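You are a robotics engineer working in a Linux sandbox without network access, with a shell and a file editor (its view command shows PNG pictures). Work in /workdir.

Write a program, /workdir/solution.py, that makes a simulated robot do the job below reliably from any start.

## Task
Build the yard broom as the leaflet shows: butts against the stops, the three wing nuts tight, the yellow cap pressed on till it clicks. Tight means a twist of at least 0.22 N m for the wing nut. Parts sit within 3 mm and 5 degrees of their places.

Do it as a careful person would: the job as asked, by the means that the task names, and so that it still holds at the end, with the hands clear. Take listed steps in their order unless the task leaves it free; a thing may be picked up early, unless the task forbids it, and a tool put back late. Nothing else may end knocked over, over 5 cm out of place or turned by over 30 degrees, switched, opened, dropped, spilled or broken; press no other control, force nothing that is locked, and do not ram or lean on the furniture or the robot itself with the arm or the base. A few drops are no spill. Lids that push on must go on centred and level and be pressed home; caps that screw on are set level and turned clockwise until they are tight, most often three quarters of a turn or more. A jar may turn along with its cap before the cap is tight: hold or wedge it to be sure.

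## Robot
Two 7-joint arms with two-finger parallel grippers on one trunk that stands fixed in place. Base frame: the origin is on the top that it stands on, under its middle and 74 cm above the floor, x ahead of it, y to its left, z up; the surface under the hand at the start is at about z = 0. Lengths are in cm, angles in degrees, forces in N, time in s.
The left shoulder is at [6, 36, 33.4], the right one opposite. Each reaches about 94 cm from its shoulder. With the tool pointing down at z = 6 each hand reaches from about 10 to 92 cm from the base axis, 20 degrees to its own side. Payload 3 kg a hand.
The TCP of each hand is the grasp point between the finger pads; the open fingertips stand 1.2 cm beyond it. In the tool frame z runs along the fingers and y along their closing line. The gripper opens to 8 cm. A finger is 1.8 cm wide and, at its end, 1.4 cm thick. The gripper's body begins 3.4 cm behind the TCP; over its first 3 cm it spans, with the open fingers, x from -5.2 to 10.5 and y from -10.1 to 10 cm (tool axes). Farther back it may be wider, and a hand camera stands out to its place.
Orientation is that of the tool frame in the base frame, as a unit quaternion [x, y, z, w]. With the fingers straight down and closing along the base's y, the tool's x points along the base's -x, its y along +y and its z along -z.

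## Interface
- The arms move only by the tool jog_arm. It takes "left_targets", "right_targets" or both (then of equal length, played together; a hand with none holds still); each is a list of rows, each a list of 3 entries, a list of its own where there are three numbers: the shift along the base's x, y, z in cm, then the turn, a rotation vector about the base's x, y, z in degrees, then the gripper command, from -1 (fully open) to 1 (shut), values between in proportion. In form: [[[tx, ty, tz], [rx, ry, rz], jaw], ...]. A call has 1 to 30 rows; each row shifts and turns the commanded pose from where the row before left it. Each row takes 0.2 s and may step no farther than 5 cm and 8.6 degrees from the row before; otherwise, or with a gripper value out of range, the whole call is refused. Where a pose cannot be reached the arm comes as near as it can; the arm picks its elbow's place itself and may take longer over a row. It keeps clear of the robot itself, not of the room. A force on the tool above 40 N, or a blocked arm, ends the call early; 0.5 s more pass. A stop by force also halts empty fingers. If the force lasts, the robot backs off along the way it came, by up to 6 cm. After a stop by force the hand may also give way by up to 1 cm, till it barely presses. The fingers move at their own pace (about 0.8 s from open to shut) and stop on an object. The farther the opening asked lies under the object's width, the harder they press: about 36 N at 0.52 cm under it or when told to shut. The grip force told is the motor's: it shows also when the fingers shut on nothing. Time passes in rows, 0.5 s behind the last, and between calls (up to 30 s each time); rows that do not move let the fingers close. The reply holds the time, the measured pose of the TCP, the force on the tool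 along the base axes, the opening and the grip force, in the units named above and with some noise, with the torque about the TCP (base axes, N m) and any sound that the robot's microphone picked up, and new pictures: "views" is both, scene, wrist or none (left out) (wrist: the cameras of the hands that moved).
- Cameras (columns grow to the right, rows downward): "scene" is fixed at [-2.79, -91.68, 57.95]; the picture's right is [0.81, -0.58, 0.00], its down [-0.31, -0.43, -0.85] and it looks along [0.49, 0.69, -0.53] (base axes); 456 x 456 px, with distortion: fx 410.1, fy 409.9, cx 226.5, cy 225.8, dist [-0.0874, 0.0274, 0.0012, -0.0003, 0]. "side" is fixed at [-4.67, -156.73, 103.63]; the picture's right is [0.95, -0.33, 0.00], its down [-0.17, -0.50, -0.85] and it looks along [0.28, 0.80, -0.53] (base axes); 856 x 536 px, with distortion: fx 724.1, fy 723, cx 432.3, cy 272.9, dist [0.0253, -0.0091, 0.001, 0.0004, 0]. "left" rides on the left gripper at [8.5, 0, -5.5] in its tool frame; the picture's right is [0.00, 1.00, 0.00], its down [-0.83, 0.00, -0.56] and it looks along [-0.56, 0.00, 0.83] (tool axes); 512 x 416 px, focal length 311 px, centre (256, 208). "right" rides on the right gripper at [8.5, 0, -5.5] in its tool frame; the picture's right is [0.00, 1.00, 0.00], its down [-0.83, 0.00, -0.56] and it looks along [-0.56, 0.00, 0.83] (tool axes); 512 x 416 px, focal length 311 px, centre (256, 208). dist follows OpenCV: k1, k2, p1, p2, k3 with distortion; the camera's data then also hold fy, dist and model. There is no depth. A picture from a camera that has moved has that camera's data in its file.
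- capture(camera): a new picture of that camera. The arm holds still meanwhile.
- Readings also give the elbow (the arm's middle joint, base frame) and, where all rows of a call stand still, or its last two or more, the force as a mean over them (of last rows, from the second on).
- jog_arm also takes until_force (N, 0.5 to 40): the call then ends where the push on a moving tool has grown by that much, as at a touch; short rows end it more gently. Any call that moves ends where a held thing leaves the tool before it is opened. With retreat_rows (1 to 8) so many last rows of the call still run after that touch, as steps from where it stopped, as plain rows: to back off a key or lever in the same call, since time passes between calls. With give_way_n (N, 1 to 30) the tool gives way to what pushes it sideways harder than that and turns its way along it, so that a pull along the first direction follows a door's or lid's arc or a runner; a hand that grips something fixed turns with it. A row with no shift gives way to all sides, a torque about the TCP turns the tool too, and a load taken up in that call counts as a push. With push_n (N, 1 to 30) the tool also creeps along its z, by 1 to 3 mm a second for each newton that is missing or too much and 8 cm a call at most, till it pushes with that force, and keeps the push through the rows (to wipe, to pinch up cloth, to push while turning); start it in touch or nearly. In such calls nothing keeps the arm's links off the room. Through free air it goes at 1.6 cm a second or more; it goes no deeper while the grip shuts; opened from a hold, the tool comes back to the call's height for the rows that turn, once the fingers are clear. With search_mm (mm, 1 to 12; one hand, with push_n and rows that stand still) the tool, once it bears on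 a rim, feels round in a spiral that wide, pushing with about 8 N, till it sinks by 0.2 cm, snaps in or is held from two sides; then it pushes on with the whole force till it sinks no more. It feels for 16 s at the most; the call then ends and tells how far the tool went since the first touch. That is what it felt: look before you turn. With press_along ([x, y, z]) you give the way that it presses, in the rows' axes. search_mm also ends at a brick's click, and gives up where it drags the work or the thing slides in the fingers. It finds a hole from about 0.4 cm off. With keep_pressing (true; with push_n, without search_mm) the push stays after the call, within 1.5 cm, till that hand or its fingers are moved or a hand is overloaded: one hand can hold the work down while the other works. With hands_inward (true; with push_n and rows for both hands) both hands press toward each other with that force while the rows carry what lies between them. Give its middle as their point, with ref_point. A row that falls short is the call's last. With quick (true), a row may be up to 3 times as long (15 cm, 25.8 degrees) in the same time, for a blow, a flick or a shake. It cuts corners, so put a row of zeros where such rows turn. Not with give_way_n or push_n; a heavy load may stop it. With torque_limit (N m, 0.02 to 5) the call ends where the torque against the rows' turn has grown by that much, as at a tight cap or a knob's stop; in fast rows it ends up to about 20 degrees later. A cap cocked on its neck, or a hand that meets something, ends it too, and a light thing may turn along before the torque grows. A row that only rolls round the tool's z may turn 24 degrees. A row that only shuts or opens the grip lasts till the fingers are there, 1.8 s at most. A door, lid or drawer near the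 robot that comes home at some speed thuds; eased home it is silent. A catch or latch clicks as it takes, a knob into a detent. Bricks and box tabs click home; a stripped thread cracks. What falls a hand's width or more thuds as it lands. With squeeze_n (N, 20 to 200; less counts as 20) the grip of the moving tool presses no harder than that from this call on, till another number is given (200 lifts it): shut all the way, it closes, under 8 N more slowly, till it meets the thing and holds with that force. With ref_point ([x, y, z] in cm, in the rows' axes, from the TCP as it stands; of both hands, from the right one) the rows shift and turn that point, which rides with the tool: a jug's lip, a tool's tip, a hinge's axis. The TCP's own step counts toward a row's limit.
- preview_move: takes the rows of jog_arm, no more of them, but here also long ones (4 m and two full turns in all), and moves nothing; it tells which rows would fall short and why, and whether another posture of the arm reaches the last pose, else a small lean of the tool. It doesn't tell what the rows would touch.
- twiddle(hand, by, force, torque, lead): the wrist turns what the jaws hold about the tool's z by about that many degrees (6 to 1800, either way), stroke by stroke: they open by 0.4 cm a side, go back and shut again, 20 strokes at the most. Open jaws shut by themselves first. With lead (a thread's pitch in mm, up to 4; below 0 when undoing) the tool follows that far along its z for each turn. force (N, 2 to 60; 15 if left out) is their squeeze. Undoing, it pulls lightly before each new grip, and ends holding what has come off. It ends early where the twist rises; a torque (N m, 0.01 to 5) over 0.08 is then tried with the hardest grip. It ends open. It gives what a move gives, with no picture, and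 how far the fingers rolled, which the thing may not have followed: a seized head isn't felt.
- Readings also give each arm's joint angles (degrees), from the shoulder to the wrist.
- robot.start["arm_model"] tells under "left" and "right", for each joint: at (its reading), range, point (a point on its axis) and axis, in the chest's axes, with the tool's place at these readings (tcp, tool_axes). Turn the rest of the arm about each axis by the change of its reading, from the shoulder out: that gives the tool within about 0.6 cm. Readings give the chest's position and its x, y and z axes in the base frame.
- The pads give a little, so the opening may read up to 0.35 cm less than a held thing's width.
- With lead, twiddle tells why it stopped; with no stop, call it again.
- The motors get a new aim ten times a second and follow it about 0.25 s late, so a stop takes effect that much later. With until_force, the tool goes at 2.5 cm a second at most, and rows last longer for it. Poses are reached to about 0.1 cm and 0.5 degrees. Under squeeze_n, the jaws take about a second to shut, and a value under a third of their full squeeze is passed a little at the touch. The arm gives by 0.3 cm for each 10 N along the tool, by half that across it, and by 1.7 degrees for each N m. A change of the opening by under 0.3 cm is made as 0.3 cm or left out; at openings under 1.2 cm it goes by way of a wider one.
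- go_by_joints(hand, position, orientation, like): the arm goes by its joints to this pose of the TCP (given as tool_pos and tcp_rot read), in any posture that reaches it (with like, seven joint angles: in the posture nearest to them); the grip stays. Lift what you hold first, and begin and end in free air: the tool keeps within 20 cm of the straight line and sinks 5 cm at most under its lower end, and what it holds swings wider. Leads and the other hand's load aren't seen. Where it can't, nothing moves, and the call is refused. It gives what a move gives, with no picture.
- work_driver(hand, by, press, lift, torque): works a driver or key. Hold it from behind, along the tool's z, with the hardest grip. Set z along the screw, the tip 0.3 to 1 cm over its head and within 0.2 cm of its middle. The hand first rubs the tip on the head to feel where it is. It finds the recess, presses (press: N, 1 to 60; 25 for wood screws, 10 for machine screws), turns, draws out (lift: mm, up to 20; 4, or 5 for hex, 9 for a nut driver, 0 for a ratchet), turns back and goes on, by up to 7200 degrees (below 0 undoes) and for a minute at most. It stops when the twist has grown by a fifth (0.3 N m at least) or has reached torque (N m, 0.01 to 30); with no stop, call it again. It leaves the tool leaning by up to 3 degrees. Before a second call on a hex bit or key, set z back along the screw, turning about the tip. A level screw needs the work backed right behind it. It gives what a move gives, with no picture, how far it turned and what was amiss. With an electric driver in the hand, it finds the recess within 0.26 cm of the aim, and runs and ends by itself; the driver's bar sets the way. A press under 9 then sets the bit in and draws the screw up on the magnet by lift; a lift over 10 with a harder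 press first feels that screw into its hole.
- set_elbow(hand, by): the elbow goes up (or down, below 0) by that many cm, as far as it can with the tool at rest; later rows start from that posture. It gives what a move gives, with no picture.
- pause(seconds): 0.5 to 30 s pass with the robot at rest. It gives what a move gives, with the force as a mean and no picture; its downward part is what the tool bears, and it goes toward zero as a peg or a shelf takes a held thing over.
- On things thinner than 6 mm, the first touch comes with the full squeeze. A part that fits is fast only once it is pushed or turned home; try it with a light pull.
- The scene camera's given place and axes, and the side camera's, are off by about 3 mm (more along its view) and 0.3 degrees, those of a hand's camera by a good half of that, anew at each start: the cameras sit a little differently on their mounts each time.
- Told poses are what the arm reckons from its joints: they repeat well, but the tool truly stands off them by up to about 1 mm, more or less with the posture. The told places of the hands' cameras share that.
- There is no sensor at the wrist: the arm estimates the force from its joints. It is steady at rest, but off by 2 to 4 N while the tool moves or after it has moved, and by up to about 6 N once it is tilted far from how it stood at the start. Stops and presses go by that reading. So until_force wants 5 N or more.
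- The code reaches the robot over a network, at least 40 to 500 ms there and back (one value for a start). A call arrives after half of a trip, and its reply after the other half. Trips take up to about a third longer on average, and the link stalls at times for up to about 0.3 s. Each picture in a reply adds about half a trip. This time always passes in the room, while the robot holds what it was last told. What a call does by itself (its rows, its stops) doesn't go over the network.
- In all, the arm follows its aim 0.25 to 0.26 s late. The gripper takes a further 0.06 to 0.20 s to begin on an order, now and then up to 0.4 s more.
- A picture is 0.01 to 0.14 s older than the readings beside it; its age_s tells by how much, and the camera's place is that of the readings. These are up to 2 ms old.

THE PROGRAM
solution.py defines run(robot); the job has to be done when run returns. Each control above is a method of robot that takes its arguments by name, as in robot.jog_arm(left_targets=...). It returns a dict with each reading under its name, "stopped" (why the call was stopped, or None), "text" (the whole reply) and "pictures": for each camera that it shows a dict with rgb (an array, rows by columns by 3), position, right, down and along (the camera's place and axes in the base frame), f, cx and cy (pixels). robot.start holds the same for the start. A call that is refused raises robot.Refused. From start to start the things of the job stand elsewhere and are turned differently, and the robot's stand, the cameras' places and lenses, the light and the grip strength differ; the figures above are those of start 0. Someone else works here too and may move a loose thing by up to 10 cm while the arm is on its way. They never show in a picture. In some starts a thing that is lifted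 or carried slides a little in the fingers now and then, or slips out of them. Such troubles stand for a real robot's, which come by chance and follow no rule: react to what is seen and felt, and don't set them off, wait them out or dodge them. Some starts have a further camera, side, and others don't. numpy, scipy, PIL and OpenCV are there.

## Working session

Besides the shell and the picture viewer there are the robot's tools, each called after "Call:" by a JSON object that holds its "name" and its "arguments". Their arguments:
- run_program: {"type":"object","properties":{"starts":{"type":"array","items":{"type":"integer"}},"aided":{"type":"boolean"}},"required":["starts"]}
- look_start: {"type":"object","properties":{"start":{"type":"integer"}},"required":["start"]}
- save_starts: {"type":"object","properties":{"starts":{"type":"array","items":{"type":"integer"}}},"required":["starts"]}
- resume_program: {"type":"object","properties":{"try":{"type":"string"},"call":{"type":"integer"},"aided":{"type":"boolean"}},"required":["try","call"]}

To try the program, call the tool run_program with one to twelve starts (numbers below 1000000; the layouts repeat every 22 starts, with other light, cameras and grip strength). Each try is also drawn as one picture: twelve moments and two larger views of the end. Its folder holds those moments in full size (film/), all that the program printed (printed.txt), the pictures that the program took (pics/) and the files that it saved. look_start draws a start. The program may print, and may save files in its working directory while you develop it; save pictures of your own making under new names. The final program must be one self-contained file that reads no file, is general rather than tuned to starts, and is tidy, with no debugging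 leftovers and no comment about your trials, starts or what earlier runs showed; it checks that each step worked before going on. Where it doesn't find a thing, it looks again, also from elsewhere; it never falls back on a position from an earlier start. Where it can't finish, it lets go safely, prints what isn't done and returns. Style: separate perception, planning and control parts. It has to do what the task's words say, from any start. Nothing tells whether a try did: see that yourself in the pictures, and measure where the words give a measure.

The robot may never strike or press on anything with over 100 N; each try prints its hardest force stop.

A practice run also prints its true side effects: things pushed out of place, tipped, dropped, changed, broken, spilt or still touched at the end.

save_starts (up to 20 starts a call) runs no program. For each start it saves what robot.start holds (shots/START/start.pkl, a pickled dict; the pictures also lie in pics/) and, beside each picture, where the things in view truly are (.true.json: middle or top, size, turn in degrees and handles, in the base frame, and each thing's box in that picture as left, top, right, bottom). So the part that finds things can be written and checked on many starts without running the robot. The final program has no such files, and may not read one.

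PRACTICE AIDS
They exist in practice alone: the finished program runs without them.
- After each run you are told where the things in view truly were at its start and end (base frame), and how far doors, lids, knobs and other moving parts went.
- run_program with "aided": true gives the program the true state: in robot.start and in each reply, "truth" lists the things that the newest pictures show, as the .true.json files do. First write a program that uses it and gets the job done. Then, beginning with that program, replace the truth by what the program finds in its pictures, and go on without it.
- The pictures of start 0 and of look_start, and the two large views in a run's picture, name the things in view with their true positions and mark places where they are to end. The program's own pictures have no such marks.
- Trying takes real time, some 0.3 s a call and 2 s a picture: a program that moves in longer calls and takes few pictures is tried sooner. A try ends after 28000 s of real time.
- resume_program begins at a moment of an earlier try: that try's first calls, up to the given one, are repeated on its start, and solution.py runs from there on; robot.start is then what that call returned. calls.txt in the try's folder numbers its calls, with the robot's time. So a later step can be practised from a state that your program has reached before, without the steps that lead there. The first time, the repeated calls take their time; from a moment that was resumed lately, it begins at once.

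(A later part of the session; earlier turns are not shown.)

```bash
cd /workdir && sed -n 1,520p src/p40*.py
```

```text
# ======================================================================================
# Planning. A stance is a tool pose as six numbers: x, y, z, yaw, pitch and roll.
# ======================================================================================

# A solid is a box with a pad round it, in a thing's axes turned by yaw.
Solid = namedtuple("Solid", "low high pad yaw", defaults=[0.0, 0.0])
Kind = namedtuple("Kind", "name solids shape find grasps rest seats", defaults=[None] * 5)
# A grasp: the tool's pose in the thing's axes, the width between the fingers and their opening
# before. An exact one is fit for assembly. The hand first looks from peek farther on the camera's
# side, and it sets the thing down with the pitch put, which may tip the thing over. With touch,
# the fingertips go on down till they meet what the thing lies on. A blind one takes what it finds
# between the fingers. Shut fingers drag a thing.
Grasp = namedtuple("Grasp", "tool width opening cost exact peek put touch blind", defaults=[0.0, False, 0.0, 0.0, False, False])
# A transfer takes a thing to a target on the table or, with a seat, into the broom.
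Transfer = namedtuple("Transfer", "thing arm grasp target seat", defaults=[None])

GRID = np.array(list(itertools.product(*map(np.arange, *TABLE))))
FINGERTIP = 1.2
LIFT, HOVER = 3.0, 7.0
NUT_GRIP, WING_CLEARANCE = FINGERTIP + 0.35, 4.6
# How far the plans keep an arm from the rest of the robot: as a rule, and where nothing else will do.
CAUTION, DARING = 1.5, -1.5
LAST_RESORT = 30
MOST_MOVES, MOST_TROUBLES, MOST_ROLL = 60, 10, 13.0


class Thing:
    """Something on the table. Once it is in the broom it has a seat: its pose in the shell's axes.

    Some parts have yet to be brought home after that. The pose of the handle leaves out how far it lies rolled.
    """

    def __init__(self, kind, pose):
        self.kind, self.pose, self.seat, self.lost = kind, pose, None, False
        self.home, self.half_turns, self.roll = False, 0, 0.0

    @property
    def middle(self):
        return self.pose(middle_of(self.kind))

    @property
    def body(self):
        return moved(self.pose, balls(self.kind.solids))


def grid_cells(spots):
    """The numbers of the points of GRID that lie nearest to these spots."""
    size = np.int32(TABLE[1] - TABLE[0])
    return np.clip(np.int32(np.round(spots - TABLE[0])), 0, size - 1) @ (size[1], 1)


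def corners(solid):
    return np.array(list(itertools.product(*zip(solid.low, solid.high))))


def balls(solids, spacing=1.5):
    """Rows of x, y, z and radius that fill these solids."""
    return np.vstack([moved(Pose.flat(0, 0, 0, solid.yaw), np.array(list(itertools.product(
        *(np.linspace(a, b, int(np.ceil((b - a) / spacing)) + 1) for a, b in zip(solid.low, solid.high)), [solid.pad]))))
        for solid in solids])


def middle_of(kind):
    return np.mean([np.add(solid.low, solid.high) / 2 for solid in kind.solids if not solid.yaw], axis=0)


def lowest(body):
    return np.min(body[:, 2] - body[:, 3])


def moved(pose, body):
    return np.column_stack([pose(body[:, :3]), body[:, 3]])


@functools.lru_cache(maxsize=None)
def gripper_balls(opening):
    inner = opening / 2
    fingers = [Solid((-0.9, min(side * a, side * b), z0), (0.9, max(side * a, side * b), z1)) for side in (1, -1)
               for a, b, z0, z1 in ((inner, inner + 1.4, -0.6, FINGERTIP), (inner + 0.3, inner + 2.3, -3.4, -1.8))]
    housing = [Solid((-1.6, -8.6, -8.9), (1.6, 8.6, -4.9), 1.5), Solid((-5.2, -1.8, -8.5), (-5.2, 1.8, -4.5)),
               Solid((9.23, 0, -6.58), (9.23, 0, -6.58), 1.85), Solid((4, 0, -9), (8, 0, -9), 1.2),
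               Solid((0, 0, -22), (0, 0, -14), 6.0)]
    return np.vstack([balls(fingers, 1.0), balls(housing, 2.0)])


def gap_between(body, other):
    """The least distance between two sets of balls."""
    a, b = body.reshape(-1, 1, 4), other.reshape(1, -1, 4)
    return np.min(np.linalg.norm(a[..., :3] - b[..., :3], axis=-1) - a[..., 3] - b[..., 3])


class Obstacles:
    """The solids of some things."""

    def __init__(self, things):
        pairs = [(thing, solid) for thing in things for solid in thing.kind.solids]
        self.things = [thing for thing, _ in pairs]
        low, high, origins = np.reshape([(s.low, s.high, t.pose.p) for t, s in pairs], (-1, 3, 3)).transpose(1, 0, 2)
        self.axes = np.reshape([t.pose.R @ turn(s.yaw * EZ) if s.yaw else t.pose.R for t, s in pairs], (-1, 3, 3))
        self.centres = origins + np.einsum("nij,nj->ni", self.axes, (low + high) / 2)
        self.halves = (high - low) / 2
        self.pads = np.array([solid.pad for _, solid in pairs])
        self.spans = np.einsum("nij,nj->ni", np.abs(self.axes), self.halves) + self.pads[:, None]

    def clearances(self, spots, z=1.5):
        """How far each of these spots, at this height over the table, is from the nearest solid."""
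        points = np.column_stack([spots[:, :2], np.full(len(spots), z)])
        local = np.einsum("pnj,njk->pnk", points[:, None] - self.centres, self.axes)
        return np.min(np.linalg.norm(np.maximum(np.abs(local) - self.halves, 0), axis=-1) - self.pads, axis=1)

    def gaps(self, body, reach):
        """How near these balls come to each solid, counted up to reach; below zero they are in it."""
        span = body[:, 3].max() + reach
        low, high = body[:, :3].min(0) - span, body[:, :3].max(0) + span
        gaps = np.full(len(self.things), float(reach))
        for n in np.flatnonzero(np.all((self.centres + self.spans > low) & (self.centres - self.spans < high), 1)):
            beyond = np.abs((body[:, :3] - self.centres[n]) @ self.axes[n]) - self.halves[n]
            outside = np.maximum(beyond, 0)
            distances = np.sqrt(np.einsum("ij,ij->i", outside, outside))
            if not distances.all():
                distances += np.minimum(beyond.max(1), 0)
            gaps[n] = min(np.min(distances - body[:, 3]) - self.pads[n], reach)
        return gaps

    def near(self, body, margin):
        """The things that come nearer to these balls than the margin."""
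        return list(dict.fromkeys(self.things[n] for n in np.flatnonzero(self.gaps(body, margin) < margin)))

    def arm_gaps(self, arm, stances):
        """How deep an arm's links go into each solid. The robot keeps clear of itself."""
        return self.gaps(arm.links(stances), 0.0) * [thing.kind not in (ARM_BASE, POLE) for thing in self.things]

    def pin(self, body):
        """Whether anything lies on top of these balls."""
        return np.any(self.gaps(body + (0, 0, 1.2, 0), 0.0) < self.gaps(body, 0.0) - 0.5)


def stance_axes(stances):
    return Rotation.from_euler("ZYX", stances[..., 3:] * (1, -1, 1), degrees=True).as_matrix() * (-1, 1, -1)


def stance_pose(stance):
    return Pose(stance[:3], stance_axes(stance))


def raised(stance, by):
    return stance + (0, 0, by, 0, 0, 0)


def backed(stance, by, aside=0.0):
    """The stance drawn back along the tool, and shifted toward the camera's side."""
    return stance + np.r_[stance_axes(stance) @ (aside, 0, -by), 0, 0, 0]


def between(a, b, step, angle):
    """The stances that lead evenly from a to b in steps no longer than these, b among them."""
    change = b - a
    count = max(np.linalg.norm(change[:3]) / step, (np.hypot(*change[3:5]) + abs(change[5])) / angle, 1)
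    return np.linspace(a, b, int(np.ceil(count - 1e-9)) + 1)[1:]


class Arm:
    """What one arm can reach with its elbow up."""
    UPPER, FORE, WRIST, HAND, LEAST_STRETCH = 32.66, 39.28, 8.8, 20.7, 20.8
    HAND_BULK = np.array([(0, 0, -1, 2.6), (9.2, 0, -6.6, 1.0), (0, -7, -6.9, 2.3), (0, 7, -6.9, 2.3), (0, 0, -6.9, 2.3),
                          (0, 0, -14, 5.5), (0, 0, -20.7, 4.9)])

    def __init__(self, side, model, chest):
        self.side = side
        self.shoulder = np.add(chest, model["point"][0])
        self.sense = -np.sign(model["axis"][0][2])
        self.mid_roll = np.mean(model["range"][6]) * self.sense
        self.half_roll = np.ptp(model["range"][6]) / 2
        self.parking, self.wall = None, abs(self.shoulder[1]) + 15.0

    @property
    def cramped(self):
        """Whether the elbow can get to the wall on the left. Till that has been seen, it counts as near."""
        return self.wall - self.shoulder[1] < 42

    def stance(self, pose):
        """The stance of a tool pose, with the yaw that lies in the range of the last joint."""
        yaw, pitch, roll = Rotation.from_matrix(pose.R * (-1, 1, -1)).as_euler("ZYX", degrees=True)
        middle = self.mid_yaw(pose.p)
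        return np.array([*pose.p, middle + wrap(yaw - middle), -pitch, roll])

    def posture(self, stances):
        """Per stance: the tool's axes, the level way outward, the way from wrist to hand, the wrist, the forearm's slope."""
        stances = np.atleast_2d(stances)
        axes = stance_axes(stances)
        along = axes[:, :, 2]
        hub = stances[:, :3] - self.HAND * along - self.shoulder
        outward = unit(hub * (1, 1, 0))
        offset = unit(outward - np.sum(outward * along, 1, keepdims=True) * along)
        wrist = hub - self.WRIST * offset
        stretch = np.linalg.norm(wrist, axis=1)
        bend = np.arccos(np.clip((self.FORE ** 2 + stretch ** 2 - self.UPPER ** 2) / (2 * self.FORE * stretch), -1, 1))
        return axes, outward, offset, wrist, np.arcsin(wrist[:, 2] / stretch) - bend

    def mid_yaw(self, point):
        """The tool's yaw at this point with the last joint in the middle of its range."""
        return heading(point - self.shoulder) + self.mid_roll

    def ease(self, stances):
        return self.eases(stances).min()

    def eases(self, stances):
        """How far each of these stances is from the arm's limits; below zero it is out of reach.

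        A tool that leans sideways counts as a limit, for it makes the elbow swing out.
        """
        axes, outward, offset, wrist, slope = self.posture(stances)
        along, stretch = axes[:, :, 2], np.linalg.norm(wrist, axis=1)
        flex = np.degrees(slope - np.arctan2(np.sum(outward * along, 1), -along[:, 2])) + 77.9
        aside = np.degrees(np.arcsin(np.abs(np.sum(np.cross(outward, EZ) * along, 1))))
        roll = np.degrees(np.arctan2(np.sum(offset * axes[:, :, 1], 1), -np.sum(offset * axes[:, :, 0], 1)))
        return np.min([stretch - self.LEAST_STRETCH, 69.5 - stretch, np.sum(wrist * outward, 1) - 11.0,
                       (flex + 22.0 - 1.5 * aside) / 2, (21.5 - aside) / 3,
                       (self.half_roll - 6.0 - 0.6 * aside - np.abs(wrap(-roll - self.mid_roll))) / 4], axis=0)

    def comfort(self, points):
        """How far within its reach each of these points on the table lies, for a tool that points down."""
        own, other = (np.linalg.norm((points - self.shoulder * (1, side, 1))[..., :2], axis=-1) for side in (1, -1))
        return np.min([own - self.LEAST_STRETCH - 9.5, 75.0 - own, other - 24.0], axis=0)

    def forearm(self, stances):
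        """Per stance: the tool's axes, the level way outward, and five points from the wrist to the elbow."""
        axes, outward, _, wrist, slope = self.posture(stances)
        along = np.cos(slope)[:, None] * outward + np.sin(slope)[:, None] * EZ
        return axes, outward, (self.shoulder + wrist)[:, None] - np.linspace(0, self.FORE, 5)[:, None] * along[:, None]

    def links(self, stances):
        """Balls that fill the wrist and the forearm at these stances, with room for the elbow to drift."""
        _, outward, points = self.forearm(stances)
        centres = np.vstack([points + aside * np.cross(outward, EZ)[:, None] for aside in (-5.5, 5.5)]).reshape(-1, 3)
        return np.column_stack([centres, np.tile(np.linspace(7.0, 10.0, 5), len(centres) // 5)])

    def bulk(self, stances):
        """Per stance, balls from the fingers to the elbow, as wide as the robot keeps its other parts from them."""
        axes, _, points = self.forearm(stances)
        hand = self.HAND_BULK[:, :3] @ axes.transpose(0, 2, 1) + np.atleast_2d(stances)[:, None, :3]
        radii = np.tile(np.r_[self.HAND_BULK[:, 3], 8.5, 8, 8, 8, 8.8], (len(hand), 1))
        return np.dstack([np.hstack([hand, points]), radii])

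    def barrier(self, stance):
        """Balls round all that the other arm must keep from while this one is at a stance."""
        bulk, = self.bulk(stance)
        return np.vstack([bulk, [(*self.shoulder + share * (bulk[-1, :3] - self.shoulder), 11.3) for share in (0.33, 0.66)],
                          [(*self.shoulder[:2], z, radius) for z, radius in ((3, 12), (11, 12), (self.shoulder[2], 14.3))],
                          [(-0.6, 0, z, 6.0) for z in (2, 10)]])

    def passes(self, stances, barrier, margin):
        return gap_between(self.bulk(stances), barrier) > margin

    def squared(self, stance, joints):
        """Joint angles near these that put the elbow in the upright plane through shoulder and hand."""
        outward = heading(self.posture(stance)[1][0])
        return [-self.sense * outward, joints[1], 0.0, joints[3], 0.0, joints[5], self.sense * (stance[3] - outward)]


def lowest_corner(pitch):
    """How far the lower corner of a fingertip lies under the TCP."""
    return FINGERTIP * np.cos(np.radians(pitch)) + 0.9 * abs(np.sin(np.radians(pitch)))


def leaning(x, tips, pitches, width, opening, cost, exact=False, peek=0.0):
    """Grasps across a thing's x axis, the fingertips at the height tips; they lean where an upright hand has no room."""
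    return [Grasp(tool_pose((x, 0, tips + lowest_corner(pitch)), yaw, pitch), width, opening, cost + abs(pitch) / 10,
                  exact, peek, pitch) for pitch in pitches for yaw in (0, 180)]


def shell_grasps(pose):
    """By the walls of the handle's channel or, where those are out of reach, by a stud."""
    return (leaning(2.3, SHELL_FLOOR + 0.12, [0], 3.34, 5.0, 0, True)
            + [grasp for x in (2.5, 5.9) for grasp in leaning(x, SHELL_FLOOR + 0.08, (-18, -10, 10, 18), 3.34, 5.0, 2 * x, True)]
            + [Grasp(tool_pose(stud + (STOP_TOP + 0.2 + FINGERTIP) * EZ, yaw), 2 * STUD_RADIUS, 2.4, LAST_RESORT)
               for stud in STUDS[:2] for yaw in (0, 180)])


def cover_grasps(pose):
    """By the knob; the exact ones bring a hole into the camera's view."""
    return [Grasp(tool_pose((KNOB_X, y, COVER_THICK + 0.15 + FINGERTIP), yaw), KNOB_WIDTH, 3.8, 0, y * yaw < 0, 2.0)
            for y in (0, 2.9, -2.9) for yaw in (90, -90)]


def bar_grasps(pose):
    """The exact ones bring a hole into the camera's view. On top of other things, the fingers go as deep as they can."""
    depth = min(BAR_THICK + 0.4, pose.p[2] - 0.03)
    return [Grasp(tool_pose((0, y, FINGERTIP - deep), yaw), 2 * BAR_HALF[0], 4.2, cost + max(abs(y) - 3.5, 0),
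                  y * yaw < 0 and abs(y) < 4, 2.0, touch=deep < BAR_THICK + 0.2)
            for y in (0, 3.5, -3.5, 5.5, -5.5) for yaw in (90, -90) for deep, cost in ((depth, 0), (0.0, LAST_RESORT))]


def bundle_grasps(pose):
    """The exact ones have the tie in the camera's view."""
    upright = [Grasp(tool_pose((x, 0, FINGERTIP - 0.6), yaw), width, width + 1.3, abs(x - 17) / 2,
                     yaw == 0 and 12 < x < 17, max(x - 5, 0) * (yaw == 0 and x < 17))
               for x, width in ((16, 2.1), (13.5, 2.0), (22, 2.3), (28, 2.6), (7.5, 1.8), (3, 1.8)) for yaw in (0, 180)]
    return upright + [grasp for x, radius in ((1.2, 0.9), (4, 0.9), (25, 1.23), (29, 1.33))
                      for grasp in leaning(x, 0.1 - radius, (-32, -18, 18, 32), 2 * radius, 2 * radius + 1.3, abs(x - 17) / 2)]


def handle_grasps(pose):
    return [Grasp(tool_pose((x, 0, FINGERTIP - 0.9), yaw), 2 * radius, 4.0, abs(x - 15) / 4, yaw == 0 and x < 12, 3.0)
            for x, radius in ((10.8, HANDLE_RADIUS), (16, HANDLE_RADIUS), (23, SPIGOT_RADIUS)) for yaw in (0, 180)]


def washer_grasps(pose):
    """Across any diameter of a washer that lies level, across the level one of a washer that leans."""
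    if is_level(pose):
        on_rest = abs(pose.p[2] - WASHERS_ON_TRAY[0][2]) < 0.15
        tips = -WASHER_THICK - 0.1 if on_rest else 0.12 - WASHER_THICK
        return [Grasp(tool_pose((0, 0, tips + FINGERTIP), yaw, pitch), 2 * WASHER_RADIUS, 3.4,
                      abs(pitch) / 2 + (yaw % 180 > 0), True, -6.0, pitch, not on_rest)
                for yaw in range(0, 360, 180 if on_rest else 30) for pitch in (0, -14)]
    downhill = heading(pose.R[:, 2])
    return [Grasp(pose.inv() @ tool_pose(pose.p + aside * level(downhill) + (FINGERTIP - 0.35) * EZ, downhill + yaw),
                  2 * WASHER_RADIUS, 3.4, 4 * aside) for aside in (0.0, 0.35, 0.65) for yaw in (0, 180)]


def grip_grasps(pose):
    """A standing grip is laid on its side where that can be done."""
    width = 2 * GRIP_RADIUS
    if not is_upright(pose, 0):
        return [Grasp(tool_pose((x, 0, FINGERTIP - 1.1), yaw), width, 4.6, abs(x - 6) / 2, yaw == 0 and x == 6)
                for x in (6.0, 2.5, 9.5) for yaw in (0, 180)]
    return [Grasp(pose.inv() @ tool_pose(pose(x * EX), yaw, pitch), width, 5.0, cost, put=put)
            for x, pitch, put, cost in ((9.0, 40, -48, 0), (9.0, -55, 28, 1), (9.0, 26, -48, 2), (9.6, 0, 0, LAST_RESORT))
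            for yaw in range(0, 360, 15)]


def cap_grasps(pose):
    width = 2 * CAP_RADIUS
    if not is_upright(pose, 0):
        return [Grasp(tool_pose((1.3, 0, FINGERTIP - 1.05), yaw), width, 4.2, 0, yaw == 0) for yaw in (0, 180)]
    return [Grasp(pose.inv() @ tool_pose(pose.p + (lowest_corner(pitch) + 0.2) * EZ, yaw, pitch), width, 4.2, cost, put=put)
            for pitch, put, cost in ((-45, 28, 0), (28, -45, 0), (0, 0, LAST_RESORT)) for yaw in range(0, 360, 15)]


def nut_grasps(pose):
    """An upright nut is taken by its boss; a lying one by its wing tips, so as to be stood up or, if it dips, laid flat.

    One that is hemmed in is taken askew, or higher up. Taken end to end, it would stay wedged on the finger between its wings.
    """
    if is_upright(pose, 2):
        return (leaning(0, 0.15, [0], 2 * BOSS_RADIUS, 2.8, 0, True, -6.0)
                + leaning(0, BOSS_HEIGHT + 0.1, (0, -15, 15), 2 * WING_HALF, 1.6, LAST_RESORT))
    thread, dips = heading(pose.R[:, 2]), pose.R[2, 2] < -0.25
    floor, span = pose(BOSS_HEIGHT * EZ)[2] - BOSS_RADIUS * np.hypot(*pose.R[:2, 2]), 2 * WING[:, 0].max()
    outline = pose([(side * x, 0, z) for x, z in [(BOSS_RADIUS, 0), *WING] for side in (1, -1)])

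    def grasp(point, tips, yaw, pitch, *more, put):
        spot = point * (1, 1, 0) + (floor + tips + lowest_corner(pitch)) * EZ
        return Grasp(pose.inv() @ tool_pose(spot, thread + yaw, pitch), *more, put=put, touch=dips and tips < 0.2)

    def pinch(askew, yaw, pitch):
        across = outline @ level(thread + askew + 90)
        middle = outline[[across.argmin(), across.argmax()]].mean(0) - 0.012 * pitch * level(thread + askew + yaw)
        cost = LAST_RESORT + 3 * dips + abs(askew) / 6 + abs(pitch) / 6
        return grasp(middle, 0.08, askew + yaw, pitch, np.ptp(across), np.ptp(across) + 1.2, cost, put=pitch)

    tippings = (((180, 0, -NUT_DIP), (0, 0, NUT_DIP), (180, 15, 15 - NUT_DIP), (0, -15, NUT_DIP - 15)) if dips
                else ((180, 20, -48), (0, -40, 28)))
    return ([grasp(pose((1.45 + 0.012 * abs(pitch)) * EZ), 0.08, yaw, pitch, span, 4.6, LAST_RESORT * dips, put=put)
             for yaw, pitch, put in tippings]
            + [pinch(askew, yaw, 0) for askew in (0, -18, 18, -38, 38) for yaw in (0, 180)]
            + [pinch(askew, yaw, pitch) for askew in (-56, 56) for yaw in (0, 180) for pitch in (0, -15, 15)]
            + [grasp(pose(BOSS_HEIGHT / 2 * EZ), 1.0, yaw, pitch, BOSS_HEIGHT, 2.2, LAST_RESORT + 20 + abs(pitch) / 6, put=pitch)
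               for yaw in (90, -90) for pitch in (0, -12, 12)])


def blind_grasps(kind, spot, obstacles):
    """For a small part at a spot: those ways of the fingers round it that get deepest among the obstacles."""
    width, opening = 1.5, 3.4 if kind is WASHER else 4.6
    fingers, ways = np.vstack([gripper_balls(width), gripper_balls(opening)]), []
    for yaw, aside in itertools.product(range(0, 360, 10), (0, 0.25, -0.25, 0.5, -0.5)):
        tools = (tool_pose((*(spot.p + aside * level(yaw))[:2], tips + FINGERTIP), yaw)
                 for tips in np.arange(spot.p[2] + 0.5, max(spot.p[2] - 1.5, 0.05), -0.05))
        tools = list(itertools.takewhile(lambda tool: not obstacles.near(moved(tool, fingers), 0.11), tools))
        ways += [(tool.p[2] + abs(aside) / 5, tool) for tool in tools[-1:]]
    return [Grasp(spot.inv() @ tool, width, opening, LAST_RESORT + 10 * (height - min(ways, key=lambda way: way[0])[0]),
                  touch=True, blind=True) for height, tool in ways]


def is_level(pose):
    return pose.R[2, 2] > np.cos(np.radians(5.0))


def rests_level(height):
    """A function that tells how a thing comes to rest on the table when let go at a pose."""
    return lambda pose: Pose.flat(*pose.p[:2], height, pose.yaw)


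def bundle_rest(pose):
    return rests_level(0.0)(pose) @ BUNDLE_REST


def tube_rest(radius):
    return lambda pose: standing(pose.p * (1, 1, 0)) if is_upright(pose, 0) else rests_level(radius)(pose)


def rod(start, end, radius):
    return Solid((start + 0.6 * radius, 0, 0), (end - 0.6 * radius, 0, 0), radius)


def plate(top):
    """The outline of shell and cover: two straight boxes, and one along each slanting side."""
    solids = [Solid((-7.4, -12, 0), (0.95, 12, top)), Solid((0.95, -2.33, 0), (7.4, 2.33, top))]
    for a, b in (OUTLINE[1:3], OUTLINE[3:5]):
        start, end = np.array([a, b]) @ turn(heading(b - a) * EZ)[:2, :2]
        solids.append(Solid((*start, 0), (end[0], end[1] + 5.4, top), yaw=heading(b - a)))
    return solids


def slot(number):
    """Where a bundle lies in the shell: the grooves fan out from a point on the handle's side."""
    return (Pose.flat(FAN_CENTRE, 0, SHELL_FLOOR + BUTT_RADIUS, 180 + (number - 3.5) * FAN_STEP)
            @ Pose(STOP_RADIUS * EX))


def on_studs():
    """Where washer and nut meet on each stud."""
    return [Pose.flat(*stud[:2], 3.5, yaw) for stud in STUDS for yaw in range(0, 180, 30)]


def along_handle(kind):
    """How far from the handle's thick end the mouth of the grip or the cap sits when it is home."""
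    return kind.seats[0].p[0] - HANDLE.seats[0].p[0]


def on_handle(x):
    return [Pose((STUDS[2][0] - HANDLE_HOLE + x, 0, SHELL_FLOOR + HANDLE_FLAT))]


SHELL = Kind("shell", plate(SHELL_FLOOR)
             + [Solid((-7.4, -10, 0), (0.8, 10, STOP_TOP)), Solid((1.2, -1.7, 0), (7.2, 1.7, 1.9))]
             + [Solid(stud + STUD_RADIUS * EZ, stud + (STUD_TOP - STUD_RADIUS) * EZ, STUD_RADIUS) for stud in STUDS],
             shell_shape, find_shells, shell_grasps, rests_level(0), [Pose()])
BUNDLE = Kind("bundle", [rod(0, 9.5, BUTT_RADIUS), rod(9, 21, 1.12), rod(20, BUNDLE_LENGTH, 1.4)],
              bundle_shape, find_bundles, bundle_grasps, bundle_rest, [slot(number) for number in range(8)])
BAR = Kind("clamp bar", [Solid((-1.3, -11.8, -BAR_THICK), (1.3, 11.8, 0))], bar_shape, find_bars, bar_grasps,
           rests_level(BAR_THICK), [Pose.flat(KNOB_X, 0, 2.7, yaw) for yaw in (0, 180)])
HANDLE = Kind("handle", [rod(0, HANDLE_STEP, HANDLE_RADIUS), rod(HANDLE_STEP - 1, HANDLE_LENGTH, SPIGOT_RADIUS)],
              handle_shape, find_handles, handle_grasps, rests_level(HANDLE_RADIUS), on_handle(0))
COVER = Kind("cover", plate(COVER_THICK) + [Solid((KNOB_X - 1, -5.9, 0), (KNOB_X + 1, 5.9, KNOB_TOP))],
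             cover_shape, find_covers, cover_grasps, rests_level(0), [Pose(2.8 * EZ)])
WASHER = Kind("washer", [Solid((-0.9, -0.9, -WASHER_THICK), (0.9, 0.9, 0))],
              washer_shape, fit_washer, washer_grasps, rests_level(WASHER_THICK), on_studs())
NUT = Kind("wing nut", [Solid((-0.6, -0.6, 0), (0.6, 0.6, BOSS_HEIGHT)), Solid((-1.5, 0, 1.0), (1.5, 0, 1.7), 0.2)],
           nut_shape, fit_nut, nut_grasps, nut_rest, on_studs())
GRIP = Kind("grip", [rod(0, GRIP_LENGTH, GRIP_RADIUS)], grip_shape, find_grips, grip_grasps,
            tube_rest(GRIP_RADIUS), on_handle(HANDLE_STEP))
CAP = Kind("cap", [Solid((0.7, -0.7, -0.7), (1.6, 0.7, 0.7), 0.7), rod(2.3, CAP_LENGTH, 0.9)],
           cap_shape, find_caps, cap_grasps, tube_rest(CAP_RADIUS), on_handle(HANDLE_LENGTH - CAP_DEPTH))
TRAY = Kind("tray", [Solid((-4.8, -13.5, 0), (4.8, 13.5, TRAY_TOP - 0.1))]
            + [Solid((0.9, y - 0.5, 0), (5.0, y + 0.5, 2.0)) for y in (-7, 7)]
            + [Solid((x - 1.5, y - 0.35, 0), (x + 1.5, y + 0.35, 1.7)) for x, y, _ in WASHERS_ON_TRAY],
            tray_shape, find_trays)
LEAFLET = Kind("leaflet", [Solid((0, -LEAFLET_HALF, -16), (32, LEAFLET_HALF, 0), 0.3),
                           Solid((10, -LEAFLET_HALF, -16), (32, LEAFLET_HALF, 0), 0.9)])
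OTHER_WORK = Kind("other work", [Solid((12, -100, 0), (100, -2, 5)), Solid((31, -100, 0), (100, 0, 30))])
WALL = Kind("wall", [Solid((0, -200, 0), (20, 200, 150))])
ARM_BASE = Kind("robot", [Solid((0, 0, 0), (0, 0, 45), 9.0), Solid((-16, -6.5, 0), (-3, 6.5, 1), 3.0)])
POLE = Kind("pole", [Solid((-4, 0, 0), (0, 0, 60), 5.5)])
# The room that the broom takes, and that which the hands need round and over it.
HEAD_ROOM = Kind("head", plate(3.5) + [Solid(stud + (-1.4, -1.4, 0), stud + (1.4, 1.4, 5.6)) for stud in STUDS])
FAN_ROOM = Kind("fan", [Solid((x - 7, -half, 0), (x, half, 3)) for x, half in zip(range(-7, -35, -7), (11, 12, 13, 14.3))])
TIPS_ROOM = Kind("tips", [Solid((-37, -15.3, 0), (-31, 15.3, 3))])
LANE_ROOM = Kind("lane", [Solid((7, -2.7, 0), (15, 2.7, 3)), Solid((15, -1.3, 0), (35, 1.3, 3))])
TAIL_ROOM = Kind("tail", [Solid((21, -3.0, 0), (47, 3.0, 3))])
HAND_ROOM = Kind("hands", [Solid((-19, -20, 6), (6, 20, 25)), Solid((6, -10, 6), (48, 10, 25))])
SMALL_PARTS = (WASHER, NUT)
# The leaflet's steps: what is fitted, how many of it, and the room that must be free for it.
STEPS = [(SHELL, 1, HEAD_ROOM), (BUNDLE, 8, FAN_ROOM), (BAR, 1, HEAD_ROOM), (HANDLE, 1, LANE_ROOM), (COVER, 1, HEAD_ROOM),
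         (WASHER, 3, HEAD_ROOM), (NUT, 3, TAIL_ROOM), (GRIP, 1, TAIL_ROOM), (CAP, 1, TAIL_ROOM)]


def fit_again(kind, pose, floors, view):
    """The fit of a thing that was last known to be at this pose. A thing that looks the same when turned keeps its axes."""
    middle = pose(middle_of(kind))
    if kind in SMALL_PARTS:
        fit = likeliest([kind.find(middle, floor, [view], pose.R[:, 2]) for floor in floors], pose.R[:, 2])
        if kind is WASHER:
            return fit._replace(pose=Pose(fit.pose.p, swing(pose.R[:, 2], fit.pose.R[:, 2]) @ pose.R))
        return fit if fit.pose.R[:, 0] @ pose.R[:, 0] > 0 else fit._replace(pose=half_turned(fit.pose))
    slack = RAISED if lowest(moved(pose, balls(kind.solids))) > 0.3 else ON_TABLE
    shifts = np.outer(np.arange(-1.2, 1.21, 0.1), pose.R[:, 1]) if kind in (BUNDLE, HANDLE) else level_shifts(1.2, 0.1)
    shifted, = search_pose(kind.shape, [pose], [view], shifts, 2.0)
    fits = [fit_pose(kind.shape, guess, [view], slack, reaches, Pose.flat(*guess(middle_of(kind)), guess.yaw))
            for guess, reaches in ((pose, (14, 9, 6, 4, 3, 2, 1.5)), (shifted, (6, 4, 3, 2, 1.5)))]
    fit = fits[fits[1].share > fits[0].share + 0.03]
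    return on_its_tie(fit, [view]) if kind is BUNDLE else fit


def lies_at(kind, pose, place):
    """Whether a thing at this pose has gone into a place in the broom. A bundle may yet be short of its stop."""
    points = np.zeros(3) if kind in SMALL_PARTS else corners(kind.solids[0])
    off = np.abs(place.inv()(pose(points)) - points - (kind is BUNDLE) * 1.8 * EX)
    return is_level(pose) and np.all(off < {BUNDLE.name: (2.2, 0.6, 0.6), HANDLE.name: (2.0, 1.0, 0.9)}.get(kind.name, (0.6, 0.6, 0.9)))


def survey_tour(left, right, shift):
    """Rows of hand, x, y, pitch and roll that lead from the hands' first y over the whole table."""
    return [(0, 50, max(left, 25), 0, 0),
            (1, 58 + shift, right - 6, -25, 0), (1, 30 + abs(shift), right - 6, -30, 0),
            (0, 46, max(left + 10, 27), -10, 0),
            (1, 30 + abs(shift), right + 16, -30, 0), (1, 58 + shift, right + 16, -25, 0),
            (1, 45, min(right, -25), -10, 0),
            (0, 60 + shift, left - 6, -25, 0), (0, 32 + abs(shift), left - 6, -30, 0),
            (0, 36 + abs(shift), left + 10, -30, 12), (0, 62 + shift, left + 10, -25, 12)]


class Workshop:
    """What is known of the table, and the plans that follow from it."""

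    def __init__(self, arms):
        self.arms = arms
        self.parts = []
```

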